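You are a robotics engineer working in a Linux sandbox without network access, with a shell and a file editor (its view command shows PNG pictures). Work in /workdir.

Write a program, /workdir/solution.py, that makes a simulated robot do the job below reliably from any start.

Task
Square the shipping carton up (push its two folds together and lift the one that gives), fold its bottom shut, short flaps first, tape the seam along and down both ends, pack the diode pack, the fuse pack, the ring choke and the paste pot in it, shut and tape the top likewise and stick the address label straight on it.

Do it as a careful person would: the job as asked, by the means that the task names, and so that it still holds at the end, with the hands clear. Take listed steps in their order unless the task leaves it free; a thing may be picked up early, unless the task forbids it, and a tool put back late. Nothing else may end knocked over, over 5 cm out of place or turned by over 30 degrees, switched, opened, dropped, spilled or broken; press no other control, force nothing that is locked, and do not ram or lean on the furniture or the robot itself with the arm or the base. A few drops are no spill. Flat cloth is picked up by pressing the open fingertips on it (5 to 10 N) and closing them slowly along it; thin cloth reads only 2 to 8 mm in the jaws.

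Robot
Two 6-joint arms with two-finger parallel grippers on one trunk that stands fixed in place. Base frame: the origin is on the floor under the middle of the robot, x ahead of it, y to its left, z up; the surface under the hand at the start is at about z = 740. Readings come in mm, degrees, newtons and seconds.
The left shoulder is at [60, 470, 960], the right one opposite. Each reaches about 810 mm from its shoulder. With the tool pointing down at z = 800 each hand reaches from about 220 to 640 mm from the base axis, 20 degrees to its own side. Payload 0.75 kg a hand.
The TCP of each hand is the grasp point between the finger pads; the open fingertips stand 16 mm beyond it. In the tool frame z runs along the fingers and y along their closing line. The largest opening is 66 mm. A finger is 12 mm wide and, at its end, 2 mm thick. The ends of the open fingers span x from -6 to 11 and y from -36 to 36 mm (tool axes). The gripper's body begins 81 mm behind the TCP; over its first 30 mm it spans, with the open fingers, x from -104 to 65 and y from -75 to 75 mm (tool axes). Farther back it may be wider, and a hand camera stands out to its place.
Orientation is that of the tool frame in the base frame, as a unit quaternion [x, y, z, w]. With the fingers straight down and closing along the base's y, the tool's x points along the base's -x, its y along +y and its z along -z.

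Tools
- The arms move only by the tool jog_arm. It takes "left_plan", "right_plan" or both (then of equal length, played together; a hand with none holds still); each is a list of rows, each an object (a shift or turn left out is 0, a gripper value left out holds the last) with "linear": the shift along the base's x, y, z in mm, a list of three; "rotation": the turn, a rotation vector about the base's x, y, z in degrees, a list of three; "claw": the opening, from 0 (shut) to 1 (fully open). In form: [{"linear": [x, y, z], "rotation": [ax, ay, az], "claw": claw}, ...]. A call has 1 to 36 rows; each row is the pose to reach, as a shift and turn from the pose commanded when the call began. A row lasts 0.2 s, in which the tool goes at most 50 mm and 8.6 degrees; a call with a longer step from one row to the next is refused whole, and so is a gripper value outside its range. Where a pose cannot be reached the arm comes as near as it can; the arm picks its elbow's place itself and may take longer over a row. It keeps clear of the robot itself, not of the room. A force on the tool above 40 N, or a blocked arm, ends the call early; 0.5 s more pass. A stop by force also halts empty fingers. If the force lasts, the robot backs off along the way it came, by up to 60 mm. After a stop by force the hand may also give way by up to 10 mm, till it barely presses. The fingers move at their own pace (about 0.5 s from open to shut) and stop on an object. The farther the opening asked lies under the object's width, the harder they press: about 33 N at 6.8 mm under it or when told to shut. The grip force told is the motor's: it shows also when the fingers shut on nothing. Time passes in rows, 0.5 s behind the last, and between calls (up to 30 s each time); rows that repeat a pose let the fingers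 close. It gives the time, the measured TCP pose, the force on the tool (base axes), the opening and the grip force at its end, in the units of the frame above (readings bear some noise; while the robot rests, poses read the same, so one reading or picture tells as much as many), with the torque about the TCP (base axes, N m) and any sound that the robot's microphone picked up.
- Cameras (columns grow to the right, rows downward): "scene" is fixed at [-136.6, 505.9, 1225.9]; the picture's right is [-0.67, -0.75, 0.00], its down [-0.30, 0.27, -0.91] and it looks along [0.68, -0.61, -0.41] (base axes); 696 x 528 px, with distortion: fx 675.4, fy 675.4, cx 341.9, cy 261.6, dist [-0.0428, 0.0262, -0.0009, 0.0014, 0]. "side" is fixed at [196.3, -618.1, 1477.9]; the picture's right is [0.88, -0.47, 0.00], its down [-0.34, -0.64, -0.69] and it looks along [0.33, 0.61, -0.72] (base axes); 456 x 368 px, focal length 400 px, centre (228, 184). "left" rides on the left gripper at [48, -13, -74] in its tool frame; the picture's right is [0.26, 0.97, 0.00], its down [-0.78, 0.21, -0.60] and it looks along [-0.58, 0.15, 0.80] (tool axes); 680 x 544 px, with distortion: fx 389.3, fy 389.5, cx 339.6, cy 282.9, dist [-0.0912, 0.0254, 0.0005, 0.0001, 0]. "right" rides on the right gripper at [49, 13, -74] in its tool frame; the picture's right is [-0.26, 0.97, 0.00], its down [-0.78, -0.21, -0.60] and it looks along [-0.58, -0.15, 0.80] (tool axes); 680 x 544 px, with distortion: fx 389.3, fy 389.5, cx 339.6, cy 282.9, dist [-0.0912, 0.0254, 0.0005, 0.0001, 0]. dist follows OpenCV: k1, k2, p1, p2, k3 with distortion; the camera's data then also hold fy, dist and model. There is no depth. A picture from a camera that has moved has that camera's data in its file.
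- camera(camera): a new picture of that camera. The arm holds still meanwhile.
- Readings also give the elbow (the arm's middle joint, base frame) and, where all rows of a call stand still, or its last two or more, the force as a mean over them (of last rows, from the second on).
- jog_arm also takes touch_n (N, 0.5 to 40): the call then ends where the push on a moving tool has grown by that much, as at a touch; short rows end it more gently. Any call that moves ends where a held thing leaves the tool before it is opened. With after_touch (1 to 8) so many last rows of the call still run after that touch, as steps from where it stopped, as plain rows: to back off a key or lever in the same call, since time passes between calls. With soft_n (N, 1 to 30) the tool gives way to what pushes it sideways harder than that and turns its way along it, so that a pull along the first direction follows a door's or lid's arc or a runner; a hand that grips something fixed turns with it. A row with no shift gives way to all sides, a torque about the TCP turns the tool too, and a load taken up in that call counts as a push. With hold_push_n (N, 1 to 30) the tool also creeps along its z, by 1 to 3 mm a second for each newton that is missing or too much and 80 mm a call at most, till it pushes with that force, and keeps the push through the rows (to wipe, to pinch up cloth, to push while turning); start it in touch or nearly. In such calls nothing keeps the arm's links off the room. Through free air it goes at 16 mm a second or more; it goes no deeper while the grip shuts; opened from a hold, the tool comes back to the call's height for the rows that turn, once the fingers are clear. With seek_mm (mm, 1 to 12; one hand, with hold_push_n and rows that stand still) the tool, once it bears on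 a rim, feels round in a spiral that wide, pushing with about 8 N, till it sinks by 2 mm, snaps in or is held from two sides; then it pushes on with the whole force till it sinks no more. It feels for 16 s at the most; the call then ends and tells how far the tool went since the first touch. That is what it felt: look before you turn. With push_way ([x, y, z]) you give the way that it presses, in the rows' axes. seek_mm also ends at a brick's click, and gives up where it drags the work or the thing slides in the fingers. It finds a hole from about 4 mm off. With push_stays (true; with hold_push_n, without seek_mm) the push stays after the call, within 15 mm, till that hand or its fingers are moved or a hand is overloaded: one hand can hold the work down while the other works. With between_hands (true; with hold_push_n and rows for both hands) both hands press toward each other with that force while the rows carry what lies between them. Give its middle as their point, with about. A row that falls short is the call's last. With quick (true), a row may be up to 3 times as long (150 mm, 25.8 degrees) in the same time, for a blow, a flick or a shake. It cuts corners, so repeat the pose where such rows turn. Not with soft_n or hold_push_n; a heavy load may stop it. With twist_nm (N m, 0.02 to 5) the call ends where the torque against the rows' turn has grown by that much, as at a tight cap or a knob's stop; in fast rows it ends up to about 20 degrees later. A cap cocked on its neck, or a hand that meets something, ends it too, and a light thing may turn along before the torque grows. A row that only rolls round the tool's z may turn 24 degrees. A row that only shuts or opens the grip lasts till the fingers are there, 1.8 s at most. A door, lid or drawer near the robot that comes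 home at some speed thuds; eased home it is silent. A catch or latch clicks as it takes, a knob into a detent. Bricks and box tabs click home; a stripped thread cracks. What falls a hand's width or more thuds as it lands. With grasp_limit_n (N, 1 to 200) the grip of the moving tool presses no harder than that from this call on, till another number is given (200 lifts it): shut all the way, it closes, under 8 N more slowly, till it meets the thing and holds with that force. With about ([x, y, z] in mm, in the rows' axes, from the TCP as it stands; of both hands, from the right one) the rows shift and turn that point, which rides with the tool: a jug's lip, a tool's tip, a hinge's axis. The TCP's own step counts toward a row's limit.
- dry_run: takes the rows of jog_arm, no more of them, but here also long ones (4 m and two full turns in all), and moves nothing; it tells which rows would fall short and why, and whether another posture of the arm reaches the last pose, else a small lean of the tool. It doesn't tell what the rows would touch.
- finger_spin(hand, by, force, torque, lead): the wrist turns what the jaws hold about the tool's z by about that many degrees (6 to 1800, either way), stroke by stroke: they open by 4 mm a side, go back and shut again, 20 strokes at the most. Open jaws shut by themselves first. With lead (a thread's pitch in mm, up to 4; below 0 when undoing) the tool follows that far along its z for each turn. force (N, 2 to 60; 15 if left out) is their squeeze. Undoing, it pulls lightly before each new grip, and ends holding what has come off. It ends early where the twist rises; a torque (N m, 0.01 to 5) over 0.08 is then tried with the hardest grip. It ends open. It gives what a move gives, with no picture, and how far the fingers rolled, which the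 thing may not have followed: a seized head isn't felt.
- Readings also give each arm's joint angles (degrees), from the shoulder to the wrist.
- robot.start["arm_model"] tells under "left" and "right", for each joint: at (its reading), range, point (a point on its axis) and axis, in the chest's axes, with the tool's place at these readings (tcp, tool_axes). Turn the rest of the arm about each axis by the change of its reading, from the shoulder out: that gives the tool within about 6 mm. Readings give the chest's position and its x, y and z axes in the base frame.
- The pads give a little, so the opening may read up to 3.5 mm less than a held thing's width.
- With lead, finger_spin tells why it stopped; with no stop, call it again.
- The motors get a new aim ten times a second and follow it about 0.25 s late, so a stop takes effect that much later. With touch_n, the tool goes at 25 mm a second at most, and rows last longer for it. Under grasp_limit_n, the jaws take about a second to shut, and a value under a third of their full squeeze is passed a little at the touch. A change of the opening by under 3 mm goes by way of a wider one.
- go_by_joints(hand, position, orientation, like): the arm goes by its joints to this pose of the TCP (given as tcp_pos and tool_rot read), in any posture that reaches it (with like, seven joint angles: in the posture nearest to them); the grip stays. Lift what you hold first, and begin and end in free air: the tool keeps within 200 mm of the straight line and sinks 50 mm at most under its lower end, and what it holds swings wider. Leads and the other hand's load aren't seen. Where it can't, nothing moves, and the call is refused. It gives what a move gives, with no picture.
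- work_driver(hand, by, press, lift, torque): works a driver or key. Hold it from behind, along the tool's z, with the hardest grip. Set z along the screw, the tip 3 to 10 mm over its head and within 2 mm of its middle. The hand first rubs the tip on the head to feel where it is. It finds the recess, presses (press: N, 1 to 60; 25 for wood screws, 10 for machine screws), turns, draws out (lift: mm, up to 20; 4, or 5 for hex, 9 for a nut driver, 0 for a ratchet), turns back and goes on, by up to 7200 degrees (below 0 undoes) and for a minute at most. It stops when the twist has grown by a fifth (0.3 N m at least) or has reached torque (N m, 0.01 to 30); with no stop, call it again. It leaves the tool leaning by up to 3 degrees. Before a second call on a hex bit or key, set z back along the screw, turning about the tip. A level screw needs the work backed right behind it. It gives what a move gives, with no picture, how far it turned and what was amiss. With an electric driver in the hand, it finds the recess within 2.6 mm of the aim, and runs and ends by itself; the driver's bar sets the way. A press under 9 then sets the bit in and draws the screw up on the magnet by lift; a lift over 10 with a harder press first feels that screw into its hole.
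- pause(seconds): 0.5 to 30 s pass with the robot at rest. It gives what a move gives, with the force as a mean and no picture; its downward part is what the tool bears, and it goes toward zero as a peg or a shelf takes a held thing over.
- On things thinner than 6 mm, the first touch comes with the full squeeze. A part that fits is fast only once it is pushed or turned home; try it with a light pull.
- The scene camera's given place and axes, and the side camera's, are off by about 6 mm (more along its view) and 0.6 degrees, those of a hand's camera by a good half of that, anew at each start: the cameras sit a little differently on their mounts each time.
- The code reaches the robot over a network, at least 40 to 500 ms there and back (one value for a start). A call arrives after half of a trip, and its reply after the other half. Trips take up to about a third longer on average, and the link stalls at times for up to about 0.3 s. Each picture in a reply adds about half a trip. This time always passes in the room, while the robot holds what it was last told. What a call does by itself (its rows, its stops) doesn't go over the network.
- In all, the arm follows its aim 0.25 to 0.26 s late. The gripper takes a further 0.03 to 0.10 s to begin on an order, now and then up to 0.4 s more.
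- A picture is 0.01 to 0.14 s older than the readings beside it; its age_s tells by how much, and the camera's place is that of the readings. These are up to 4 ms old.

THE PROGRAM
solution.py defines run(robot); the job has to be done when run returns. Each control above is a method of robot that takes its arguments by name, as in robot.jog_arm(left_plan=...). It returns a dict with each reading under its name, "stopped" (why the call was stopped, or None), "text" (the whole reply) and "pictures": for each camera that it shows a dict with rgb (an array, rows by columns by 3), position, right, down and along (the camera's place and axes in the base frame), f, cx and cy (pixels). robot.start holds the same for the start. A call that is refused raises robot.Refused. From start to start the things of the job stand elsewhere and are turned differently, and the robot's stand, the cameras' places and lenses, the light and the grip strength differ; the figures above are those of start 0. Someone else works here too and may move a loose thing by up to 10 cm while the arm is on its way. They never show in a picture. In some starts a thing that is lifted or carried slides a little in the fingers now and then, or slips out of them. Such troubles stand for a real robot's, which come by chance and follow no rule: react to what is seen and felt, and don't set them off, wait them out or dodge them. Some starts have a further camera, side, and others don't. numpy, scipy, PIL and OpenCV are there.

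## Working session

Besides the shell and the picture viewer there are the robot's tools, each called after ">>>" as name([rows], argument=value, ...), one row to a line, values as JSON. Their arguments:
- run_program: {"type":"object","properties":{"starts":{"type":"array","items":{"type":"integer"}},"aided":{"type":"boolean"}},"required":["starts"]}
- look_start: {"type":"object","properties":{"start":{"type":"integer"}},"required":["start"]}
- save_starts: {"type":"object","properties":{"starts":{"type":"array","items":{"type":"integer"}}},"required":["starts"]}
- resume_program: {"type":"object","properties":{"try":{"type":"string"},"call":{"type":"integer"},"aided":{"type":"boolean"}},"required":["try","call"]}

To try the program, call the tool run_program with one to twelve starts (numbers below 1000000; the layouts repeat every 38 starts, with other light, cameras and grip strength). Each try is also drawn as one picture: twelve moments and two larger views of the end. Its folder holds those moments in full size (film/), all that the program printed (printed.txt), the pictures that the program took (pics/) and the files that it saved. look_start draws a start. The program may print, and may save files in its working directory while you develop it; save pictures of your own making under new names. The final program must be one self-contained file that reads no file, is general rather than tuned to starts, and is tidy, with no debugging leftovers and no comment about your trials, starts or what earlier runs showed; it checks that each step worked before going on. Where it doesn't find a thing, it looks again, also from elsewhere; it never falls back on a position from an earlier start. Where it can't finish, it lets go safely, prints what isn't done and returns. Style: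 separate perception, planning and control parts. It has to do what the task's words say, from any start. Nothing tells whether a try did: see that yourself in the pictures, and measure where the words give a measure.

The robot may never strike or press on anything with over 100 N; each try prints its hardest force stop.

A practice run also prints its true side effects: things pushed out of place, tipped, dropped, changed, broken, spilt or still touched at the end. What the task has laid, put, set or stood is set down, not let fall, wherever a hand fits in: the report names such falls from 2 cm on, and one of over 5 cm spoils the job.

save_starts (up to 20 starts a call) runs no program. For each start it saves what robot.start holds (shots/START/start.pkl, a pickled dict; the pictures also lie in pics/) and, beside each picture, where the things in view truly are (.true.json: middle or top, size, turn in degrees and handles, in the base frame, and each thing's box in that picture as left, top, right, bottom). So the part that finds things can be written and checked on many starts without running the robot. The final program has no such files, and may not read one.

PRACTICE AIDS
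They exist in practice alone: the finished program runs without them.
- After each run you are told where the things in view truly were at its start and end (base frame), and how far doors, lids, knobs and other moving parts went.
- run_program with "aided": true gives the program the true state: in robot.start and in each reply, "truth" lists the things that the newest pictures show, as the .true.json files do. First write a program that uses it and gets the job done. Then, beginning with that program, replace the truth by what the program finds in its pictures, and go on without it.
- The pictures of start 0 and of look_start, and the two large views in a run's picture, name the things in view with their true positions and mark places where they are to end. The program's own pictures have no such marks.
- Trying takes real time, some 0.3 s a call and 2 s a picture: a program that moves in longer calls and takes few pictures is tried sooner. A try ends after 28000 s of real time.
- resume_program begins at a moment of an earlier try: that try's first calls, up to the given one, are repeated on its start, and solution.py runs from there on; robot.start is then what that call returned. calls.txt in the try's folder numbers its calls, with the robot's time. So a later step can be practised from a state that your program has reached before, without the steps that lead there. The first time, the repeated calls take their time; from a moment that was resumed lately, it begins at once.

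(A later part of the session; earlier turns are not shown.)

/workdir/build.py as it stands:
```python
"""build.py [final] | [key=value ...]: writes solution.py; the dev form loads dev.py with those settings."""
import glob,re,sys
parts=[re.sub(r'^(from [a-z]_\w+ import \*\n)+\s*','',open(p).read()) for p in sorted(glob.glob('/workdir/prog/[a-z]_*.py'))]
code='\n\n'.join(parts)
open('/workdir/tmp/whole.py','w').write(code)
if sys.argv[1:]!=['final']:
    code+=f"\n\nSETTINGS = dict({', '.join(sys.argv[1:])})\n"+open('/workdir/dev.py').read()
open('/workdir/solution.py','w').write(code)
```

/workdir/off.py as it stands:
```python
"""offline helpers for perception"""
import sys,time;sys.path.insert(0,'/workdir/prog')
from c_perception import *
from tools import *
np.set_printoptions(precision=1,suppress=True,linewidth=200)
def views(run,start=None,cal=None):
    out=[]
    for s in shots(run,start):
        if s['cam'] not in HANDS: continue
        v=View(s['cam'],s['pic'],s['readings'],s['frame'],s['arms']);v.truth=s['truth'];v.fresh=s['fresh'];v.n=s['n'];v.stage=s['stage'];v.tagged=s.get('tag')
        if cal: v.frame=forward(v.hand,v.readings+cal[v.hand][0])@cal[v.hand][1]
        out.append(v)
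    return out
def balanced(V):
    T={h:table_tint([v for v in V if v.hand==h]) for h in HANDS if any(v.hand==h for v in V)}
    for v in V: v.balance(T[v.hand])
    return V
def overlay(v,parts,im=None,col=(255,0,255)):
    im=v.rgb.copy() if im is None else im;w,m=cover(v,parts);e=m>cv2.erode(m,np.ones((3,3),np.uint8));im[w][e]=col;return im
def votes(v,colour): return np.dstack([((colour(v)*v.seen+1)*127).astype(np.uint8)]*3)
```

```bash
cd /workdir && cat dev.py; cat t.sh; cat sv.py; cat tmp/when.py; ls runs | tail -12
```

```text
import sys, pickle, glob, time, traceback, os
np.set_printoptions(precision=1, suppress=True, linewidth=200)
class Spy:
    """counts calls, keeps pictures and truth"""
    def __init__(s, robot): s.r=robot; s.start=robot.start; s.Refused=robot.Refused; s.n=0; s.truth={}; s.last=robot.start; s.note(robot.start)
    def note(s, rep):
        s.fresh={t['name'].replace('shipping carton','c'):t for t in rep.get('truth') or []}; s.truth.update(s.fresh); s.last=rep
    def __getattr__(s, name):
        def call(**kw):
            rep=getattr(s.r,name)(**kw); s.n+=1; s.note(rep)
            extra=[l for l in rep['text'].split('\n') if not l.startswith(('stops so far','t:','left_','right_','chest','left joints','right joints'))]
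            if extra and name!='camera' and extra!=['heard: rip']: print(s.n,'!!',extra)
            return rep
        return call
SHOTS=[]; SPY=None; STAGE=['']; TRACE=open('trace.txt','w',buffering=1) if 'runs' in os.getcwd() else None
def callers(): return '>'.join(f.name for f in traceback.extract_stack() if f.name not in('run','attempt','<module>','callers','picture','play','call','<listcomp>') and 'solution' in f.filename)
_init=View.__init__
def init(self,hand,picture,readings,frame,arms):
    _init(self,hand,picture,readings,frame,arms)
    p=dict(picture); p['jpg']=cv2.imencode('.png',p.pop('rgb'))[1]
    SHOTS.append(dict(n=SPY.n,stage=STAGE[0],cam=hand,pic=p,frame=frame,arms=arms,readings=readings,truth=dict(SPY.truth),fresh=list(SPY.fresh),tag=callers(),scene=pickle.dumps(plain(JOB.scene)),tint=JOB.rig[hand].tint))
View.__init__=init
_play=Rig.play
def play(self,rows,gaps=None,pushes=None):
    try: _play(self,rows,gaps,pushes)
    finally:
        if TRACE: print(SPY.n,f"t{SPY.last.get('t',0):.0f}",callers(),state(*rows),tr(),things(),file=TRACE)
        if any(k in callers() for k in SETTINGS.get('snap',())) and 'settle' not in callers(): snap()
def snap():
    for cam in SETTINGS.get('cams',('side',)):
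        try: cv2.imwrite(f'snap_{SPY.n:03d}_{cam}.png',SPY.camera(camera=cam)['pictures'][cam]['rgb'][...,::-1])
        except SPY.Refused: pass
def things():
    out=''
    for a in JOB.rig.arms.values():
        name=a.held[0] if a.held else 'gun' if a.hand=='right' and 'gun' in callers() else None
        t=SPY.fresh.get({'gun':'red tape gun','label':'address label'}.get(name,name))
        if t: out+=f" {name}:{np.array(t['centre'],int)}y{t['yaw']:.0f}t{t['tilt']} intool{apply(inverse(a.tool),t['centre']).round().astype(int)}"+(f" M{(a.moment@a.tool[:3,:3])[2]:.2f}" if name=='gun' else '')
    return out+(''.join(' '+l for l in SPY.last['text'].splitlines() if l.startswith('heard')))
Rig.play=play
def plain(x):
    if isinstance(x,(Arm,Rig,Scene,Job,Carton,Eyes)): return ('@',type(x).__name__,{k:plain(v) for k,v in vars(x).items() if k!='robot' and not(k in('scene','rig') and isinstance(x,(Rig,Eyes)))})
    if isinstance(x,dict): return {k:plain(v) for k,v in x.items()}
    if isinstance(x,tuple) and x and isinstance(x[0],Carton): return [plain(v) for v in x]
    return x
def rich(x):
    if isinstance(x,tuple) and len(x)==3 and isinstance(x[0],str) and x[0]=='@':
        o=object.__new__(globals()[x[1]]); vars(o).update({k:rich(v) for k,v in x[2].items()}); return o
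    if isinstance(x,dict): return {k:rich(v) for k,v in x.items()}
    if isinstance(x,list): return [rich(v) for v in x]
    return x
_trouble=Trouble.__init__
def _t(self,*a): _trouble(self,*a); self.where=f'{SPY.n if SPY else 0} {callers()}'
Trouble.__init__=_t
Trouble.__str__=lambda self: f'TROUBLE {self.args[0].args[0] if isinstance(self.args[0],Trouble) else self.args[0]} @ {self.where}'
def tr():
    T=SPY.fresh if SPY else {}
    c=T.get('c')
    return ' '.join(f"{''.join(w[0] for w in k.split()[1:])}={t['now']:.0f}" for k,t in sorted(T.items()) if 'now' in t and abs(t['now'])>1.4 and abs(t['now']-90)>3.5 and (k not in('c back wall','c right wall') or 'c left wall' not in T))+(f" c{np.array(c['centre'],int)}y{c['yaw']:.0f}t{c['tilt']}" if c else '')
def state(*hands):
    g=JOB.rig
    return ' '.join(f'|{h[0]} {apply(g[h].tool,FINGERTIP).round().astype(int)} e{(g[h].tool-g[h].goal)[:3,3].round().astype(int)} F{g[h].force.round().astype(int)} g{g[h].gap:.1f}/{SPY.last.get(h+"_grip_force",0):.0f}' for h in hands).replace('[ ','[').replace('  ',' ')
def dbg(tag, *hands): print(SPY.n if SPY else '',tag,state(*hands),tr())
def mine():
    c=JOB.scene.carton
    return '' if c is None else f"mine{apply(c.frame,(0,-WIDTH/2-1.75,0)).round().astype(int)}y{yaw_of(c.frame):.0f} sk{c.skew:.0f} up{np.array(c.up,int)}"
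_see=Eyes.see_carton
def see(self,*a,**k):
    was=mine(); v=_see(self,*a,**k); print(SPY.n,'  see',was,'->',mine(),'| true',tr()); return v
Eyes.see_carton=see
for _k in ('drag','draw','carry'):
    def _w(self,goal,*a,_f=getattr(Job,_k),_k=_k,**k):
        print(SPY.n,'  '+_k,goal.middle[:2].round(),round(yaw_of(goal.frame))); return _f(self,goal,*a,**k)
    setattr(Job,_k,_w)
TRIES=SETTINGS.get('tries',TRIES)
if os.path.exists('/workdir/patch.py'): exec(open('/workdir/patch.py').read())
def run(robot):
    global SPY, JOB
    sys.stdout=open('out.txt','w',buffering=1); SPY=Spy(robot); JOB=job=Job(SPY); first=0; states={}; t0=time.time()
    if 'resume' in SETTINGS:
        r,first=SETTINGS['resume']; n=os.getcwd().split('start')[-1]; states=pickle.load(open(f'/workdir/runs/{r:03d}_start{n}/states.pkl','rb'))
        SPY.n,was,SPY.truth=states[first]; was=rich(was); vars(job.scene).update(vars(was.scene))
        for h in HANDS: vars(job.rig[h]).update(vars(was.rig[h]))
        vars(job.eyes).update(vars(was.eyes)); vars(job).update({k:v for k,v in vars(was).items() if k not in('rig','scene','eyes')}); job.rig.rng=was.rig.rng; job.rig.take(robot.start)
    try:
        for k,(name,stage) in list(enumerate(job.stages()))[first:SETTINGS.get('until',99)]:
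            if k not in SETTINGS.get('only',range(99)): continue
            states[k]=pickle.loads(pickle.dumps((SPY.n,plain(job),SPY.truth))); STAGE[0]=k; print(f"== {k} {name} call {SPY.n} t{SPY.last.get('t',0):.0f} real {time.time()-t0:.0f}")
            try: job.attempt(stage) if not SETTINGS.get('once') else stage()
            except Trouble as e:
                if k not in SETTINGS.get('goon',()): raise
                print(SPY.n,'SKIPPED',repr(e)); job.give_up()
            states[k+1]=pickle.loads(pickle.dumps((SPY.n,plain(job),SPY.truth)))
            pickle.dump(states,open('states.pkl','wb'))
    except Exception as e: print(SPY.n,'FAILED',(repr(e),[f.name for f in traceback.extract_tb(e.__traceback__)[1:]]) if isinstance(e,Trouble) else traceback.format_exc(limit=-4))
    print(f"== end call {SPY.n} t{SPY.last.get('t',0):.0f} real {time.time()-t0:.0f} cpu {time.process_time():.0f}")
    pickle.dump(states,open('states.pkl','wb')); pickle.dump(SHOTS,open('shots.pkl','wb'))
#!/bin/bash
# t.sh run start first last : compact trace
awk -v a=$3 -v b=$4 '$1>=a && $1<=b' /workdir/runs/$(printf %03d $1)_start$2/trace.txt | grep -v "${5:-NOTHING}" | sed -E 's/^([0-9]+) t[0-9]+ [a-z_]+>/\1 /; s/roll_tape>//; s/>move//; s/_w>//; s/gun:[^i]*t([0-9]+) in/t\1 /; s/\[ +/[/g; s/ +/ /g' | cut -c1-230
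"""sv.py run start first last [scale]: the pictures of those calls with the believed carton drawn in"""
from off import *
import b_models
def rich(x):
    if isinstance(x,tuple) and len(x)==3 and isinstance(x[0],str) and x[0]=='@':
        o=object.__new__(getattr(b_models,x[1])); vars(o).update({k:rich(v) for k,v in x[2].items()}); return o
    if isinstance(x,dict): return {k:rich(v) for k,v in x.items()}
    return x
def load(run,start,a=0,b=1e9):
    out=[]
    for s in pickle.load(open(rundir(run,start)+'/shots.pkl','rb')):
        if a<=s['n']<=b:
            s['pic']['rgb']=cv2.imdecode(s['pic'].pop('jpg'),1)
            v=View(s['cam'],s['pic'],s['readings'],s['frame'],s['arms']);v.truth=s['truth'];v.n=s['n'];v.stage=s['stage'];v.tag=s['tag'];v.scene=rich(pickle.loads(s['scene']));v.fresh=s['fresh']
            if s['tint'] is not None: v.balance(s['tint'])
            out.append(v)
    return out
def drawn(v,c=None):
    im=v.rgb.copy();c=c or v.scene.carton
    if c is not None: overlay(v,[corners(b) for b in c.blocks()],im)
    return tag(im,f'{v.n} {v.tag[-28:]}')
if __name__=='__main__':
    a=sys.argv[1:];V=load(*map(int,a[:4]));mont([drawn(v) for v in V],min(len(V),3),'tmp/a.png',float(a[4]) if len(a)>4 else .6)
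import sys,re
run,key=sys.argv[1],sys.argv[2]
for n in sys.argv[3:]:
    last=0;print('##',n)
    for l in open(f'/workdir/runs/{int(run):03d}_start{n}/trace.txt'):
        m=re.search(r'\b'+key+r'=(-?\d+)',l)
        if m and abs(int(m[1])-last)>=2 and abs(int(m[1]))<30: last=int(m[1]);print('  ',' '.join(l.split()[:3:2]),last)
068_start5
068_start6
069_start16
069_start22
070_start1
070_start10
070_start12
070_start15
070_start23
070_start3
070_start30
070_start8
```

```bash
cd /workdir && for s in 1 3 12 15; do echo "#### $s"; grep -n "fold_long_flap\|wedge" runs/070_start$s/trace.txt | head -24 | sed -E 's/^[0-9]+:([0-9]+) t[0-9]+ [a-z_]+>/\1 /; s/>move//; s/\[ +/[/g; s/ +/ /g' | cut -c1-250; done
```

```text
#### 1
149 bring>_w>draw>rest>travel |l [327 372 1000] e[1 0 3] F[7 -3 3] g65.8/0 lbf=68 rbf=76 c[311 -173 856]y-85t90 
150 bring>_w>draw>approach>travel |r [309 -171 987] e[-1 1 0] F[-4 -5 -1] g30.2/0 lbf=68 rbf=76 c[311 -173 856]y-85t90 
152 bring>_w>draw>approach |r [309 -172 942] e[-1 0 0] F[2 0 5] g30.2/0 lbf=68 rbf=76 c[311 -173 856]y-85t90 
153 bring>_w>draw>stay |r [309 -172 942] e[-1 0 0] F[1 2 8] g2.4/33 lbf=68 rbf=76 c[311 -173 856]y-85t90 
154 bring>_w>draw |r [404 -206 944] e[-1 0 0] F[-8 -6 -1] g2.4/33 lbf=68 rbf=75 c[403 -209 858]y0t90 
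155 bring>_w>draw |r [406 -206 943] e[1 0 1] F[-4 -3 3] g2.4/33 lbf=68 rbf=75 c[405 -208 857]y0t90 
156 bring>_w>draw>stay |r [405 -206 941] e[0 0 -1] F[0 -1 4] g26.4/0 lbf=68 rbf=75 c[404 -208 856]y0t90 
157 bring>_w>draw>leave |r [405 -206 985] e[0 0 -1] F[1 0 -7] g26.4/0 lbf=68 rbf=75 c[404 -208 856]y0t90 
158 bring>see>see_carton>look>travel |l [302 32 1108] e[1 -1 0] F[-3 9 -3] g65.8/0 lbf=68 rbf=75 c[404 -208 856]y0t90 
160 bring>see>see_carton>look>travel |r [273 -264 1120] e[-1 -1 1] F[5 5 4] g65.9/0 lbf=68 rbf=75 c[404 -208 856]y0t90 
162 travel |r [407 -166 987] e[0 0 0] F[-8 -6 -2] g46.0/0 lbf=68 rbf=75 c[404 -208 856]y0t90 
164 approach>travel |l [406 -3 982] e[1 1 -1] F[1 0 3] g0.0/24 lbf=68 rbf=75 c[404 -208 856]y0t90 
166 approach |l [410 -36 952] e[0 1 -1] F[-7 9 1] g0.0/25 lbf=68 rbf=75 c[404 -208 856]y0t90 
167 wedge_short_flaps |r [409 -155 906] e[1 -1 1] F[1 2 5] g45.6/0 lbf=68 rbf=78 c[405 -208 856]y0t90 
168 wedge_short_flaps>settle |r [407 -154 903] e[0 0 -2] F[6 6 0] g46.2/0 lbf=68 rbf=78 c[405 -208 856]y0t90 
169 wedge_short_flaps>settle |r [406 -154 903] e[-1 1 -2] F[6 4 -4] g46.2/0 lbf=68 rbf=76 c[405 -208 856]y0t90 
170 wedge_short_flaps>settle |r [407 -154 906] e[0 0 2] F[-1 0 -7] g46.2/0 lbf=68 rbf=76 c[405 -208 856]y0t90 
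171 wedge_short_flaps>stay |r [408 -154 911] e[0 0 6] F[2 2 0] g53.6/0 lbf=64 rbf=72 c[407 -208 856]y0t90 
172 wedge_short_flaps |r [409 -154 904] e[1 0 7] F[2 2 15] g48.4/0 lbf=70 rbf=77 c[407 -207 856]y0t90 
173 wedge_short_flaps |r [409 -153 897] e[2 1 6] F[3 2 17] g44.9/0 lbf=76 rbf=83 c[407 -207 856]y0t90 
174 wedge_short_flaps |r [406 -155 882] e[-1 -1 -2] F[2 1 6] g42.8/0 rbf=98 c[404 -208 859]y-1t90 
175 wedge_short_flaps |r [406 -155 881] e[-1 -1 0] F[2 1 14] g42.9/0 rbf=99 c[404 -209 858]y-1t90 
176 wedge_short_flaps |r [407 -155 881] e[-1 -1 0] F[6 3 8] g42.9/0 rbf=99 c[404 -209 858]y-1t90 
177 fold_long_flap |l [409 -56 953] e[-1 1 0] F[-9 10 -1] g0.0/25 rbf=99 c[404 -209 858]y-1t90 
#### 3
163 bring>_w>draw>rest>travel |l [328 372 998] e[2 0 1] F[8 -2 2] g65.6/0 lbf=76 rbf=74 c[306 -13 856]y-103t90 
164 bring>_w>draw>approach>travel |r [294 -56 980] e[-1 0 -2] F[-7 -12 -5] g29.8/0 lbf=76 rbf=74 c[306 -13 856]y-103t90 
166 bring>_w>draw>approach |r [295 -55 936] e[0 2 -1] F[2 3 4] g29.8/0 lbf=76 rbf=74 c[306 -13 856]y-103t90 
167 bring>_w>draw>approach>settle |r [296 -57 934] e[0 -1 -2] F[6 12 0] g29.8/0 lbf=76 rbf=74 c[306 -13 856]y-103t90 
168 bring>_w>draw>approach>settle |r [295 -58 937] e[0 -1 0] F[0 0 -6] g29.8/0 lbf=76 rbf=74 c[306 -13 856]y-103t90 
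169 bring>_w>draw>stay |r [295 -58 938] e[0 -1 1] F[2 2 0] g2.3/33 lbf=76 rbf=74 c[308 -13 857]y-104t90 
171 bring>_w>draw |r [449 -207 941] e[-2 -2 2] F[-10 -7 -4] g2.3/32 lbf=76 rbf=74 c[402 -211 861]y-1t92 
172 bring>_w>draw |r [450 -208 939] e[-1 -2 2] F[-2 -1 1] g2.3/32 lbf=76 rbf=74 c[402 -210 859]y-1t91 
173 bring>_w>draw>stay |r [449 -208 937] e[-2 -2 1] F[-5 -3 -1] g26.3/0 lbf=76 rbf=74 c[402 -212 856]y-1t90 
174 bring>_w>draw>leave |r [450 -208 984] e[-1 -2 2] F[0 1 -5] g26.3/0 lbf=76 rbf=74 c[402 -212 856]y-1t90 
175 bring>see>see_carton>look>travel |l [316 43 1102] e[0 0 -2] F[-7 7 -3] g65.6/0 lbf=76 rbf=74 c[402 -212 856]y-1t90 
177 bring>see>see_carton>look>travel |r [270 -270 1113] e[-1 -1 5] F[5 4 6] g65.8/0 lbf=76 rbf=74 c[402 -212 856]y-1t90 
179 travel |r [404 -170 982] e[0 -1 0] F[-8 -6 -3] g45.8/0 lbf=76 rbf=74 c[402 -212 856]y-1t90 
180 approach>travel |l [403 -8 979] e[0 -1 0] F[1 -2 4] g0.2/23 lbf=76 rbf=74 c[402 -212 856]y-1t90 
182 approach |l [407 -39 946] e[-1 0 -1] F[-8 8 1] g0.2/24 lbf=76 rbf=74 c[402 -212 856]y-1t90 
183 wedge_short_flaps |r [405 -158 900] e[1 -1 0] F[2 1 4] g45.8/0 lbf=76 rbf=74 c[402 -212 856]y-1t90 
184 wedge_short_flaps>stay |r [405 -158 900] e[1 -1 1] F[-1 -2 7] g49.8/0 lbf=75 rbf=74 c[403 -212 856]y-1t90 
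185 wedge_short_flaps |r [406 -156 896] e[1 1 4] F[3 2 14] g47.7/0 lbf=78 rbf=77 c[403 -210 856]y-1t90 
186 wedge_short_flaps |r [405 -156 887] e[0 0 1] F[4 2 10] g44.5/0 lbf=86 rbf=85 c[403 -211 856]y-1t90 
187 wedge_short_flaps |r [403 -159 875] e[-1 -1 -4] F[-3 -1 2] g44.4/0 lbf=96 rbf=95 c[402 -212 857]y-1t90 
188 wedge_short_flaps |r [403 -158 873] e[-2 -1 -2] F[0 -2 6] g44.4/0 lbf=97 rbf=96 c[403 -213 856]y0t90 
189 fold_long_flap |l [406 -60 947] e[-1 0 -1] F[-10 10 -1] g0.2/22 lbf=97 rbf=96 c[403 -213 856]y0t90 
190 fold_long_flap |l [412 -82 945] e[5 6 1] F[-9 18 2] g0.2/23 |r [406 -161 873] e[1 -4 -2] F[2 -2 6] g44.8/0 bbf=20 lbf=98 rbf=97 c[404 -215 856]y-1t90 
191 fold_long_flap |l [412 -103 931] e[5 5 4] F[-9 16 4] g0.2/22 |r [406 -161 873] e[1 -4 -2] F[6 0 9] g44.8/0 bbf=49 ftf=2 lbf=97 rbf=96 c[405 -215 856]y-1t90 
#### 12
160 bring>_w>draw>rest>travel |l [326 372 999] e[0 0 2] F[7 -3 0] g66.0/0 lbf=65 rbf=75 c[316 -141 856]y-90t90 
161 bring>_w>draw>approach>travel |r [314 -141 983] e[0 0 -2] F[-6 -8 -3] g30.0/0 lbf=65 rbf=75 c[316 -141 856]y-90t90 
163 bring>_w>draw>approach |r [315 -140 939] e[0 1 -1] F[2 1 4] g30.0/0 lbf=65 rbf=75 c[316 -141 856]y-90t90 
164 bring>_w>draw>stay |r [315 -140 939] e[0 1 -1] F[1 2 7] g2.1/26 lbf=65 rbf=75 c[317 -141 856]y-90t90 
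165 bring>_w>draw |r [405 -207 941] e[0 -1 -1] F[-9 -7 -2] g2.1/27 lbf=65 rbf=75 c[410 -206 858]y-1t91 
166 bring>_w>draw |r [406 -207 939] e[1 -1 -1] F[2 0 6] g2.1/27 lbf=65 rbf=75 c[411 -206 857]y0t90 
167 bring>_w>draw>stay |r [406 -207 938] e[1 -1 -1] F[0 -1 3] g26.5/0 lbf=65 rbf=75 c[411 -206 856]y0t90 
168 bring>_w>draw>leave |r [406 -206 984] e[1 0 -1] F[1 0 -6] g26.5/0 lbf=65 rbf=75 c[411 -206 856]y0t90 
169 bring>see>see_carton>look>travel |l [315 43 1103] e[0 -1 -2] F[-6 6 -3] g66.0/0 lbf=65 rbf=75 c[411 -206 856]y0t90 
171 bring>see>see_carton>look>travel |r [274 -260 1110] e[0 -1 1] F[6 6 6] g66.0/0 lbf=65 rbf=75 c[411 -206 856]y0t90 
173 travel |r [412 -166 984] e[0 1 -1] F[-10 -8 -2] g45.7/0 lbf=65 rbf=75 c[411 -206 856]y0t90 
174 approach>travel |l [409 -4 980] e[-1 1 -1] F[-1 1 3] g0.0/21 lbf=65 rbf=75 c[411 -206 856]y0t90 
176 approach |l [415 -38 952] e[0 0 1] F[-6 8 1] g0.0/22 lbf=65 rbf=75 c[411 -206 856]y0t90 
177 wedge_short_flaps |r [413 -154 903] e[0 1 1] F[2 1 4] g45.8/0 lbf=65 rbf=76 c[411 -206 856]y0t90 
178 wedge_short_flaps>stay |r [413 -154 903] e[0 1 1] F[2 -1 8] g49.6/0 lbf=64 rbf=75 c[413 -205 856]y0t90 
179 wedge_short_flaps |r [413 -153 900] e[1 2 5] F[4 2 16] g47.6/0 btf=2 lbf=67 rbf=78 c[413 -204 856]y0t90 
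180 wedge_short_flaps |r [414 -152 896] e[1 3 7] F[5 2 20] g44.8/0 btf=2 ftf=-2 lbf=71 rbf=82 c[413 -204 856]y0t90 
181 wedge_short_flaps |r [414 -152 892] e[2 3 10] F[1 1 23] g43.1/0 btf=3 ftf=-2 lbf=74 rbf=84 c[413 -203 856]y0t90 
182 wedge_short_flaps |r [414 -154 878] e[1 1 0] F[5 2 12] g40.1/0 lbf=86 rbf=97 c[412 -205 857]y0t90 
183 wedge_short_flaps |r [414 -155 877] e[2 0 0] F[6 4 14] g40.1/0 rbf=98 c[412 -206 857]y0t90 
184 wedge_short_flaps |r [415 -157 875] e[2 -2 -2] F[2 0 13] g40.2/0 rbf=99 c[412 -208 856]y-1t90 
185 wedge_short_flaps |r [415 -157 875] e[2 -2 0] F[5 3 13] g40.2/0 ftf=2 rbf=99 c[412 -208 856]y-1t90 
186 fold_long_flap |l [415 -58 951] e[0 0 1] F[-9 9 0] g0.0/21 ftf=2 rbf=99 c[412 -208 856]y-1t90 
187 fold_long_flap |l [417 -81 948] e[3 5 2] F[-10 15 3] g0.0/21 |r [416 -158 875] e[3 -3 0] F[4 -2 11] g40.2/0 bbf=22 rbf=99 c[412 -209 856]y-1t90 
#### 15
164 bring>_w>draw>rest>travel |l [325 374 1000] e[-1 2 2] F[7 -2 4] g65.9/0 lbf=74 rbf=76 c[368 -93 856]y-69t90 
165 bring>_w>draw>approach>travel |r [368 -89 982] e[1 1 -1] F[-9 -11 -4] g29.8/0 lbf=74 rbf=76 c[368 -93 856]y-69t90 
167 bring>_w>draw>approach |r [367 -88 937] e[-1 2 -1] F[3 2 4] g29.8/0 lbf=74 rbf=76 c[368 -93 856]y-69t90 
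168 bring>_w>draw>approach>settle |r [366 -92 938] e[-2 -1 0] F[-4 -5 -4] g29.8/0 lbf=74 rbf=76 c[368 -93 856]y-69t90 
169 bring>_w>draw>approach>settle |r [371 -90 938] e[3 0 0] F[5 7 -1] g29.8/0 lbf=74 rbf=76 c[368 -93 856]y-69t90 
170 bring>_w>draw>approach>settle |r [368 -90 938] e[0 0 0] F[7 8 -2] g29.8/0 lbf=74 rbf=76 c[368 -93 856]y-69t90 
171 bring>_w>draw>stay |r [367 -89 939] e[-1 1 1] F[11 11 1] g2.2/33 lbf=74 rbf=76 c[369 -92 857]y-69t90 
172 bring>_w>draw |r [393 -193 941] e[0 1 1] F[11 9 0] g2.2/33 lbf=74 rbf=76 c[395 -195 859]y-1t91 
173 bring>_w>draw |r [393 -194 939] e[0 -1 1] F[8 7 2] g2.2/33 lbf=74 rbf=76 c[395 -196 857]y-1t90 
174 bring>_w>draw>stay |r [393 -194 939] e[0 -1 1] F[-1 -1 0] g26.6/0 lbf=74 rbf=76 c[395 -196 856]y-1t90 
175 bring>_w>draw>leave |r [393 -195 985] e[0 -1 2] F[1 0 -6] g26.6/0 lbf=74 rbf=76 c[395 -196 856]y-1t90 
176 bring>see>see_carton>look>travel |l [295 36 1104] e[-1 -1 -2] F[-4 12 -8] g65.9/0 lbf=74 rbf=76 c[395 -196 856]y-1t90 
178 bring>see>see_carton>look>travel |r [263 -263 1121] e[0 0 6] F[6 5 5] g66.0/0 lbf=74 rbf=76 c[395 -196 856]y-1t90 
180 travel |r [396 -151 984] e[-1 2 0] F[-8 -6 -2] g46.0/0 lbf=74 rbf=76 c[395 -196 856]y-1t90 
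181 approach>travel |l [396 9 981] e[2 0 1] F[2 -1 4] g0.0/25 lbf=74 rbf=76 c[395 -196 856]y-1t90 
183 approach |l [398 -24 948] e[-1 0 -1] F[-7 8 1] g0.0/26 lbf=74 rbf=76 c[395 -196 856]y-1t90 
184 wedge_short_flaps |r [398 -143 901] e[1 -1 0] F[2 1 5] g46.0/0 lbf=74 rbf=77 c[395 -196 856]y-1t90 
185 wedge_short_flaps>settle |r [396 -141 900] e[0 0 -1] F[-2 -2 2] g46.0/0 lbf=74 rbf=77 c[395 -196 856]y-1t90 
186 wedge_short_flaps>stay |r [397 -140 902] e[0 1 1] F[0 0 8] g49.4/0 lbf=73 rbf=75 c[395 -195 856]y-1t90 
187 wedge_short_flaps |r [397 -139 898] e[0 2 4] F[2 1 15] g47.1/0 btf=2 lbf=76 rbf=78 c[395 -194 856]y-1t90 
188 wedge_short_flaps |r [397 -140 886] e[0 1 -1] F[1 -1 7] g43.3/0 lbf=86 c[395 -195 856]y-1t90 
189 wedge_short_flaps |r [395 -142 877] e[-2 -1 -4] F[3 1 8] g43.3/0 rbf=96 c[393 -196 857]y-1t90 
190 wedge_short_flaps |r [396 -142 876] e[-1 0 -1] F[2 2 10] g43.3/0 lbf=94 rbf=96 c[394 -196 856]y-1t90 
191 fold_long_flap |l [398 -44 948] e[-1 0 -1] F[-8 10 -1] g0.0/26 lbf=94 rbf=96 c[394 -196 856]y-1t90 
```

```bash
cd /workdir && f(){ awk -v a=$2 -v b=$3 '$1>=a && $1<=b' runs/070_start$1/trace.txt | sed -E 's/^([0-9]+) t[0-9]+ [a-z_]+>/\1 /; s/>move//; s/fold_long_flap/flf/; s/\[ +/[/g; s/ +/ /g; s/ g[0-9.]+\/[0-9]+//g' | cut -c1-250; }; f 1 178 197; echo; f 3 190 206
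```

```text
178 flf |l [416 -80 952] e[7 5 3] F[-9 17 2] |r [410 -161 880] e[2 -7 -1] F[-2 -7 2] bbf=15 rbf=99 c[405 -214 857]y-3t89 
179 flf |l [416 -101 940] e[7 4 7] F[-7 12 6] |r [410 -162 880] e[2 -7 -1] F[-3 -6 2] bbf=41 ftf=2 rbf=99 c[405 -214 857]y-3t90 
180 flf |l [412 -113 909] e[4 2 4] F[2 -2 10] |r [408 -159 880] e[1 -4 -1] F[-1 -2 0] ftf=2 rbf=98 c[405 -212 857]y-1t90 
181 flf>stay |l [410 -114 908] e[1 0 4] F[-5 7 13] ftf=2 rbf=98 c[405 -212 856]y-1t90 
182 stay |r [409 -158 879] e[2 -4 -1] F[0 0 2] ftf=2 c[405 -212 856]y-1t90 
183 move |r [407 -167 998] e[1 0 1] F[1 0 -6] c[405 -212 856]y-1t90 
184 approach>travel |r [405 -254 999] e[1 1 3] F[11 2 1] c[405 -212 856]y-1t90 
185 approach |r [406 -229 959] e[0 0 0] F[0 -1 4] c[405 -212 856]y-1t90 
186 flf |r [406 -211 959] e[0 -2 0] F[-8 -5 0] c[405 -212 856]y-1t90 
187 flf |r [407 -197 958] e[1 -2 -1] F[-9 -7 0] |l [405 -118 907] e[-3 -3 3] F[5 -5 14] btf=9 fbf=5 c[405 -201 856]y-1t90 
188 flf |r [407 -183 951] e[0 -3 -2] F[-8 -7 1] |l [403 -119 906] e[-6 -4 2] F[2 -1 11] btf=17 fbf=6 c[406 -189 856]y-1t91 
189 flf |r [410 -160 940] e[3 -3 6] F[-6 -8 8] |l [403 -118 903] e[-5 -3 -1] F[0 1 12] btf=19 fbf=31 c[406 -184 856]y-2t92 
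190 flf |r [411 -145 915] e[3 3 14] F[-1 -3 27] |l [403 -118 902] e[-5 -3 -2] F[-1 -1 12] btf=19 fbf=74 c[406 -184 856]y-2t92 
191 flf>stay |r [411 -145 915] e[3 3 14] F[-4 -6 26] btf=19 fbf=74 c[406 -184 856]y-2t92 
193 move |l [406 -98 940] e[-2 -2 -1] F[9 -14 -3] |r [407 -167 946] e[0 0 1] F[5 3 -5] bbf=61 btf=10 fbf=42 c[410 -174 856]y-2t90 
194 leave |l [402 -53 980] e[-1 0 -2] F[9 -12 -2] |r [407 -203 995] e[1 -2 1] F[1 0 -6] bbf=52 btf=9 fbf=42 c[408 -168 856]y-2t90 
196 see>see_carton>look>travel |l [301 31 1108] e[-1 -1 0] F[1 -7 1] bbf=52 fbf=42 c[408 -168 856]y-2t90 

190 flf |l [412 -82 945] e[5 6 1] F[-9 18 2] |r [406 -161 873] e[1 -4 -2] F[2 -2 6] bbf=20 lbf=98 rbf=97 c[404 -215 856]y-1t90 
191 flf |l [412 -103 931] e[5 5 4] F[-9 16 4] |r [406 -161 873] e[1 -4 -2] F[6 0 9] bbf=49 ftf=2 lbf=97 rbf=96 c[405 -215 856]y-1t90 
192 flf |l [410 -116 904] e[4 1 5] F[2 -4 10] |r [406 -161 873] e[1 -4 -2] F[0 0 8] ftf=3 lbf=97 rbf=96 c[404 -215 856]y-1t90 
193 flf>stay |l [408 -117 904] e[3 0 5] F[0 2 14] ftf=2 lbf=97 rbf=96 c[404 -215 856]y-1t90 
194 stay |r [406 -160 874] e[1 -3 -1] F[2 0 8] ftf=2 c[404 -215 856]y-1t90 
195 move |r [404 -169 992] e[0 1 0] F[0 0 -5] c[404 -215 856]y-1t90 
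196 approach>travel |r [403 -258 993] e[1 0 2] F[10 3 2] c[404 -215 856]y-1t90 
197 approach |r [403 -233 952] e[1 0 -2] F[1 -1 4] c[404 -215 856]y-1t90 
198 approach>settle |r [403 -232 956] e[0 0 2] F[10 2 -1] c[404 -215 856]y-1t90 
199 approach>settle |r [402 -232 952] e[-1 0 -1] F[0 0 2] c[404 -215 856]y-1t90 
200 approach>settle |r [401 -232 954] e[-1 0 0] F[-8 -1 -3] c[404 -215 856]y-1t90 
201 flf |r [404 -215 953] e[0 -3 -1] F[-8 -5 -2] c[404 -215 856]y-1t90 
202 flf |r [404 -201 952] e[1 -4 -1] F[-8 -6 0] |l [403 -120 904] e[-3 -2 5] F[-1 4 15] btf=8 fbf=5 c[405 -205 856]y-1t90 
203 flf |r [403 -185 947] e[-1 -2 -1] F[-8 -7 0] |l [400 -121 901] e[-5 -4 2] F[2 -1 14] btf=15 fbf=5 c[404 -189 856]y-2t91 
204 flf |r [409 -164 935] e[4 -4 6] F[-8 -7 8] |l [401 -121 900] e[-5 -3 2] F[-2 6 13] btf=15 fbf=34 ftf=-2 c[404 -189 856]y-2t91 
205 flf |r [409 -147 911] e[4 4 16] F[1 -3 24] |l [401 -120 900] e[-5 -2 1] F[-2 0 12] btf=16 fbf=74 ftf=-2 c[404 -188 856]y-2t91 
206 flf>stay |r [409 -147 911] e[3 4 16] F[-1 -2 27] btf=16 fbf=74 ftf=-3 c[404 -188 856]y-2t91 
```

```bash
cd /workdir && cat prog/d_planning.py; sed -n 1,120p prog/a_geometry.py
```

```text
from b_models import *


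# ======================================================================================
# Planning: clearances, free ways, and the choice among ways to hold the hand
# ======================================================================================

JOINT_WEIGHT = np.array([1.5, 1.5, 1.2, 0.5, 0.6, 0.3])
AMPLE = 20.0           # a margin beyond which one way is as safe as another
STANDOFF = 45.0
STRETCHED_ELBOW, FREE_ELBOW, LOADED_ELBOW = 42.0, 48.0, 62.0    # a straighter arm reads its own weight as an overload


def block_gaps(centres, radii, blocks):
    """For each posture the least distance between its balls and the blocks."""
    least = np.full(centres.shape[:-2], np.inf)
    if centres.size == 0:
        return least
    cloud = centres.reshape(-1, 3)
    low, high = cloud.min(0) - 120, cloud.max(0) + 120
    for frame, half in blocks:
        reach = np.abs(frame[:3, :3]) @ half
        if (frame[:3, 3] - reach < high).all() and (frame[:3, 3] + reach > low).all():
            beyond = np.abs((centres - frame[:3, 3]) @ frame[:3, :3]) - half
            outside = np.maximum(beyond, 0)
            distance = np.sqrt(np.einsum('...i,...i', outside, outside))
            least = np.minimum(least, (np.where(distance > 0, distance, -5) - radii).min(-1))
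    return least


def ball_gaps(centres, radii, others, other_radii):
    """For each posture the least distance between its balls and some other balls."""
    square = (centres ** 2).sum(-1)[..., None] + (others ** 2).sum(-1) - 2 * centres @ others.T
    return ((np.sqrt(np.maximum(square, 0)) - other_radii).min(-1) - radii).min(-1)


def joint_margin(joints, elbow=FREE_ELBOW):
    """How far each posture keeps from the joints' ends, the wrist's singularity and a straight elbow."""
    low = JOINT_LOW + (0, 0, elbow - 12, 0, 6, 0)
    return np.nan_to_num(np.minimum(joints - low, JOINT_HIGH - joints).min(-1) - 5, nan=-99)


@dataclass
class Reach:
    """What a hand has to keep clear of along a row of poses.

    The whole hand clears the blocks; only its body clears those of near, which holds a list of
    blocks for each pose; other holds the other arm's balls for each pose.
    """
    hand: str
    blocks: list
    near: list = None
    gap: float = 0
    load: np.ndarray = field(default_factory=lambda: NO_BALLS)
    elbow: float = FREE_ELBOW
    other: list = None

    def margins(self, ways, steps=None):
        """The least margin, in mm or degrees, of each of several equally long rows of tool poses."""
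        joints = postures(self.hand, np.array(ways))
        margin = joint_margin(joints, self.elbow).min(-1)
        margin[np.nan_to_num(np.abs(np.diff(joints, axis=1))).max((1, 2), initial=0) > 150] = -99
        chosen = np.flatnonzero(margin > -10)
        front = np.vstack([finger_balls(round(self.gap)), self.load])
        for column, step in enumerate(steps or range(joints.shape[1])):
            centres, radii = arm_balls(self.hand, joints[chosen, column], np.vstack([front, body_balls(self.hand)]))
            gaps = block_gaps(centres, radii, self.blocks)
            if self.near:
                gaps = np.minimum(gaps, block_gaps(centres[:, len(front):], radii[len(front):], self.near[step]))
            if self.other:
                gaps = np.minimum(gaps, ball_gaps(centres, radii, *self.other[step]))
            margin[chosen] = np.minimum(margin[chosen], gaps)
            chosen = chosen[margin[chosen] > -10]
        return margin

    def best(self, tool, samples, options, standoff=0):
        """Of the options, each a cost and a value, the one whose poses tool(value, *sample) leave most margin.

        The hand comes in and leaves along its fingers by standoff. Returns the margin less the
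        cost, and the function tool with that value filled in.
        """
        steps = [0, *range(len(samples)), len(samples) - 1]
        backs = np.zeros((len(steps), 1))
        backs[[0, -1]] = standoff
        kept = slice(None) if standoff else slice(1, -1)
        best, options = (-np.inf, -np.inf, None), sorted(options, key=lambda option: option[0])
        for first in range(0, len(options), 24):
            costs, values = zip(*options[first:first + 24])
            if AMPLE - costs[0] <= best[0]:
                break
            ways = np.array([[tool(value, *sample) for sample in samples] for value in values])[:, steps]
            ways[..., :3, 3] -= backs * ways[..., :3, 2]
            margins = self.margins(ways[:, kept], steps[kept])
            scores = np.where(margins < 0, margins - 10, np.maximum(np.minimum(margins, AMPLE) - costs, margins / 10))
            pick = int(np.argmax(scores + margins / 100))
            best = max(best, (scores[pick], margins[pick], values[pick]), key=lambda found: found[:2])
        return best[0], functools.partial(tool, best[2])


def free_way(hand, start, goal, tool_balls, blocks, other, rng, berth=20.0):
    """Postures to pass through from start to goal; the berth shrinks only where an end lies closer."""
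    def gaps(joints):
        centres, radii = arm_balls(hand, joints, tool_balls)
        return np.minimum(block_gaps(centres, radii, blocks), ball_gaps(centres, radii, *other))

    def span(difference):
        return np.linalg.norm(difference * JOINT_WEIGHT, axis=-1)

    ends = np.array([start, goal])
    end_gaps = gaps(ends)

    def clear(a, b):
        joints = np.linspace(a, b, int(span(b - a) / 2) + 2)[1:]
        needed = np.minimum(berth, (end_gaps - 1 + 1.5 * span(joints[:, None] - ends)).min(1))
        return gaps(joints) > needed

    def grow(tree, toward):
        """Extends the tree; tells whether it grew and whether it got there."""
        nearest = int(np.argmin(span(np.array([node for node, _ in tree]) - toward)))
        node = tree[nearest][0]
        free = clear(node, toward)
        count = len(free) if free.all() else int(np.argmin(free)) - 1
        if count > 0:
            tree.append((node + (toward - node) * count / len(free), nearest))
        return count > 0, count == len(free)

    def to_root(tree):
        index, nodes = len(tree) - 1, []
        while index is not None:
            node, index = tree[index]
            nodes.append(node)
        return nodes

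    def shortened(way):
        for _ in range(40):
            along = np.append(0, np.cumsum(span(np.diff(way, axis=0))))
            cut = np.sort(rng.uniform(-0.15, 1.15, 2).clip(0, 1)) * along[-1]
            a, b = np.array([np.interp(cut, along, joint) for joint in way.T]).T
            if ((along > cut[0]) & (along < cut[1])).any() and clear(a, b).all():
                way = np.vstack([way[along < cut[0]], a, b, way[along > cut[1]]])
        return way

    if clear(start, goal).all():
        return ends
    trees = ([(start, None)], [(goal, None)])
    low = np.maximum(ends.min(0) - (25, 55, 10, 50, 50, 50), np.minimum(JOINT_LOW + (10, 10, 50, 10, 16, 10), ends.min(0)))
    high = np.minimum(ends.max(0) + (25, 10, 45, 50, 50, 50), np.maximum(JOINT_HIGH - 10, ends.max(0)))
    for attempt in range(300):
        first, second = trees[attempt % 2], trees[1 - attempt % 2]
        nearby = (first[rng.integers(len(first))][0] + rng.normal(0, 9, 6) / JOINT_WEIGHT).clip(low, high)
        if grow(first, nearby if attempt % 6 > 3 else low + rng.random(6) * (high - low))[0] and grow(second, first[-1][0])[1]:
            return shortened(np.array(to_root(trees[0])[::-1] + to_root(trees[1])[1:]))
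    if berth > 6:
        return free_way(hand, start, goal, tool_balls, blocks, other, rng, berth / 2)
    raise Trouble(f'no free way for the {hand} arm')


def joint_rows(hand, way):
    """The way cut into postures that lie one row apart."""
    rows = []
    for a, b in zip(way, way[1:]):
        for count in itertools.count(max(int(np.abs(b - a).max() / 10), 1)):
            part = np.linspace(a, b, count + 1)
            tools = [forward(hand, joints) for joints in part]
            if (np.max([apart(p, q) for p, q in zip(tools, tools[1:])], axis=0) < (30, 6.5)).all():
                break
        rows += list(part[1:])
    return rows
"""Squares a flat carton, tapes its bottom, packs four goods, tapes the top and labels it.

The parts, in order: geometry and kinematics, models of the things, perception, planning,
control, and the job itself. Lengths are in mm, angles in degrees, forces in newtons.
"""
import contextlib
import functools
import itertools
from dataclasses import dataclass, field, replace

import cv2
import numpy as np
from scipy.sparse import coo_matrix
from scipy.sparse.csgraph import connected_components
from scipy.spatial.transform import Rotation


class Trouble(Exception):
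    """A step did not go as it should."""


# ======================================================================================
# Geometry and kinematics
# ======================================================================================

X, Y, Z = np.eye(3)
WORLD = np.eye(4)


def sin(angle):
    return np.sin(np.radians(angle))


def cos(angle):
    return np.cos(np.radians(angle))


def atan2(y, x):
    return np.degrees(np.arctan2(y, x))


def wrap(angle, period=360):
    """The angle brought into the period around zero."""
    return (angle + period / 2) % period - period / 2


def unit(vector):
    return np.asarray(vector, float) / np.linalg.norm(vector)


def heading(azimuth):
    return np.array([cos(azimuth), sin(azimuth), 0.0])


def turn(axis, angle):
    """Rotation matrix, or stack of them, about the axis 0, 1 or 2."""
    angle = np.asarray(angle, float)
    i, j = (axis + 1) % 3, (axis + 2) % 3
    matrix = np.zeros(angle.shape + (3, 3))
    matrix[..., axis, axis] = 1
    matrix[..., i, i] = matrix[..., j, j] = cos(angle)
    matrix[..., j, i] = sin(angle)
    matrix[..., i, j] = -matrix[..., j, i]
    return matrix


def rot_x(angle):
    return turn(0, angle)


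def rot_y(angle):
    return turn(1, angle)


def rot_z(angle):
    return turn(2, angle)


def from_rotvec(vector):
    return cv2.Rodrigues(np.radians(np.asarray(vector, float)))[0]


def to_rotvec(matrix):
    return Rotation.from_matrix(matrix).as_rotvec(degrees=True)


def axes_from(z, x):
    """Rotation with the given z axis and with its x axis as near to x as can be."""
    z = unit(z)
    x = unit(x - np.dot(x, z) * z)
    return np.column_stack([x, np.cross(z, x), z])


def leaning(azimuth, lean, roll):
    """Tool axes: fingers down, the wrist leaning toward the azimuth; at roll 0 the camera is below."""
    return rot_z(azimuth) @ rot_y(lean) @ np.diag([1.0, -1.0, -1.0]) @ rot_z(roll)


def pose(rotation=None, position=(0, 0, 0)):
    matrix = np.eye(4)
    if rotation is not None:
        matrix[:3, :3] = rotation
    matrix[:3, 3] = position
    return matrix


def flat_pose(x, y, z, yaw):
    return pose(rot_z(yaw), (x, y, z))


def yaw_of(frame):
    return atan2(frame[1, 0], frame[0, 0])


def inverse(frame):
    return pose(frame[:3, :3].T, -frame[:3, :3].T @ frame[:3, 3])


def apply(frame, points):
    return np.asarray(points, float) @ frame[:3, :3].T + frame[:3, 3]
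```

```bash
cd /workdir && cat fake.py; cat tmp/t2.py | head -30
```

```text
"""Offline stand-in for the robot: the arms simply go where they are told."""
import sys,pickle,time,traceback,os
os.system('cd /workdir; cp solution.py tmp/keep.py; python build.py final; cp tmp/keep.py solution.py') if __name__=='__main__' and 'nobuild' not in os.environ else 0
G={};exec(compile(open('/workdir/tmp/whole.py').read(),'/workdir/tmp/whole.py','exec'),G);globals().update({k:v for k,v in G.items() if k!='__name__'})
np.set_printoptions(precision=1,suppress=True,linewidth=200)
LAY=pickle.load(open('/workdir/tmp/layouts.pkl','rb'))
class Fake:
    class Refused(Exception): pass
    def __init__(s,n): s.start=pickle.load(open(f'/workdir/shots/{n}/start.pkl','rb'))
COUNT=dict(calls=0,rows=0,pics=0);VERBOSE='v' in os.environ
def play(self,rows,gaps=None,pushes=None):
    n=max(map(len,rows.values()));COUNT['calls']+=(n+35)//36;COUNT['rows']+=n
    for h,w in rows.items():
        a=self[h];w=np.array(w);m=joint_margin(w).min()
        if m<-3: print('   margin',h,round(m),w[joint_margin(w).argmin()].round(),[f.name for f in traceback.extract_stack()[-5:-2]])
        tools=[a.aim(q,0,np.zeros(6)) for q in np.vstack([a.target,w])]
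        d=np.max([apart(p,q) for p,q in zip(tools,tools[1:])],axis=0)
        if d[0]>48 or d[1]>8.3: print('   step',h,d,[f.name for f in traceback.extract_stack()[-5:-2]])
        a.target=w[-1];a.readings=w[-1]-a.offsets
        if gaps and h in gaps: a.opening=gaps[h];a.gap=gaps[h] or (22 if a.held and a.held[0]=='gun' else 40)
    self.heard+='rip'
def picture(self,c): COUNT['pics']+=1
def feel_down(self,*hands): self.move(**{h:shifted(self[h].goal,-6*Z) for h in hands})
Rig.play=play;Rig.picture=picture;Rig.wait=lambda s,t:None;Rig.feel_down=feel_down
def truth(n):
    T=LAY[n];F={}
    def fr(k,z,dy=0): return flat_pose(*T[k]['centre'][:2],z,T[k]['yaw']+dy)
    F['flat carton']=fr('c',740)@pose(None,(70,0,0))
    F['label']=fr('address label',815,90) if 'address label' in T else fr('label feeder',815,90)@pose(None,(-26,0,0)) if 'label feeder' in T else flat_pose(344,214,815,0)
    have=[k for k in GOODS if k in T]
    off={'diode pack':(-42,38),'fuse pack':(55,38),'ring choke':(-45,-38),'paste pot':(50,-38)}
    F['tray']=fr('goods tray',740) if 'goods tray' in T else fr(have[0],740)@pose(None,(*(-np.array(off[have[0]])),0)) if have else flat_pose(560,200,740,-83)
    for k in GOODS: F[k]=fr(k,745) if k in T else F['tray']@pose(None,(*off[k],5))
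    if 'red tape gun' in T: F['gun']=fr('red tape gun',769)@pose(None,(142.6,-47.5,0))
    else: F['gun']=flat_pose(480,min(flat_carton(F['flat carton']).points()[:,1].min()-95,-440),769,8)@pose(None,(142.6,-47.5,0))
    F['card']=[block(flat_pose(*(np.array(T['carton leaflet']['centre'][:2])-(96,0) if 'carton leaflet' in T else (680,-110)),740,0)@pose(rot_y(30)),(0,-225,-20),(40,225,305))]
    F['edge']=flat_pose({5:330,9:230,15:230,24:230,27:230,36:230,37:230,4:230}.get(n,280),-200,740,0)
    return F
def make(n):
    F=truth(n);job=Job(Fake(n))
    def cal(): job.scene.card=F['card']
    job.calibrate=cal
    def find(self,name,near,hands,reach=130,swing=180,rise=0,distance=340,wanted=2,views=()):
        views=[];first=job.scene.carton is None
        for (side,far),hand in zip(VIEWPOINTS,itertools.cycle(hands)):
            views+=self.look(hand,apply(near,LOOKS[name].centre),side,66,distance*far)
            if len(views)>=wanted: return (F[name] if first else near),views
        raise Trouble('cannot look at '+name)
    Eyes.find=find
    G['locate']=lambda views,name,near,*a:(F[name] if job.scene.carton is None else near,1)
    G['locate_carton']=lambda views,c,*a:(c,1 if views else -1)
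    G['wedge_depth']=lambda *a:0
    G['roller_force']=lambda *a:6.4;G['find_edge']=lambda *a:F['edge'];G['giving_way']=lambda v,m:m;G['share_of']=lambda *a:1
    for k in dir(Eyes):
        if k.startswith('confirm'): setattr(Eyes,k,lambda *a,**k:COUNT.update(pics=COUNT['pics']+1))
    return job
def surveyed(n):
    job=make(n);job.calibrate();job.survey();return job
def rich(x):
    if isinstance(x,tuple) and len(x)==3 and isinstance(x[0],str) and x[0]=='@':
        o=object.__new__(G[x[1]]); vars(o).update({k:rich(v) for k,v in x[2].items()}); return o
    if isinstance(x,dict): return {k:rich(v) for k,v in x.items()}
    if isinstance(x,list): return [rich(v) for v in x]
    return x
def resumed(run,n,k):
    job=make(n%38);was=rich(pickle.load(open(f'/workdir/runs/{run:03d}_start{n}/states.pkl','rb'))[k][1]);vars(job.scene).update(vars(was.scene))
    for h in HANDS: vars(job.rig[h]).update(vars(was.rig[h]))
    vars(job.eyes).update(vars(was.eyes)); vars(job).update({k:v for k,v in vars(was).items() if k not in('rig','scene','eyes')});return job
def gaps(job,h):
    a=job.rig[h];c,r=arm_balls(h,a.target,a.tool_balls());o=job.rig[OTHER[h]].balls()
    return a.target.round(),{k:round(float(block_gaps(c,r,v))) for k,v in job.scene.solids().items() if block_gaps(c,r,v)<40},round(float(ball_gaps(c,r,*o)))
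def where(c): return f'({c.middle[0]:.0f},{c.middle[1]:.0f},{yaw_of(c.frame):.0f})' if c is not None else ''
if __name__=='__main__':
    _sh=Job.shove_feeder
    Job.shove_feeder=lambda self,sh:(LOG.append(f'shove{sh[:2].round()}'),_sh(self,sh))
    for k in ('drag','draw','carry'):
        def w(self,goal,f=getattr(Job,k),k=k):
            LOG.append(k+where(goal));return f(self,goal)
        setattr(Job,k,w)
    for n in map(int,sys.argv[1:]):
        job=make(n);t0=time.process_time();LOG=[]
        for k in COUNT: COUNT[k]=0
        for k,(name,stage) in enumerate(job.stages()):
            t=time.process_time()
            try: stage()
            except Exception as e:
                print(n,'FAIL',k,name,LOG,traceback.format_exc(limit=-3) if not isinstance(e,Trouble) or VERBOSE else (e,[f.name for f in traceback.extract_tb(e.__traceback__)[1:]]));pickle.dump(G['vars'](job.scene) if 0 else 0,open('/dev/null','wb'));break
            LOG.append(f'[{k}:{time.process_time()-t:.0f}s]')
        else: print(n,'ok',' '.join(LOG),COUNT,f'{time.process_time()-t0:.0f}s')
import sys,os;sys.path.insert(0,'/workdir');os.environ['nobuild']='1'
from fake import *
_d=Job.drag
def drag(self,goal):
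    s=self.scene;_,way=best_slide(s,s.carton,goal)
    print('  drag',where(s.carton),'->',where(goal),[(round(plan_drag(s,way[:c],HANDS).score),round(plan_drag(s,way[:c],('right',)).score),round(passage(s,way[:c]))) for c in (7,5,3)], [round(x) for x in squaring_scores(s,s.carton)])
    _d(self,goal)
Job.drag=drag
for n in map(int,sys.argv[1:]):
    job=surveyed(n);s=job.scene;job.make_room();print(n,s.feeder[:3,3],s.gun[:3,3])
    try: job.open_carton()
    except Trouble as e: print(e)
```

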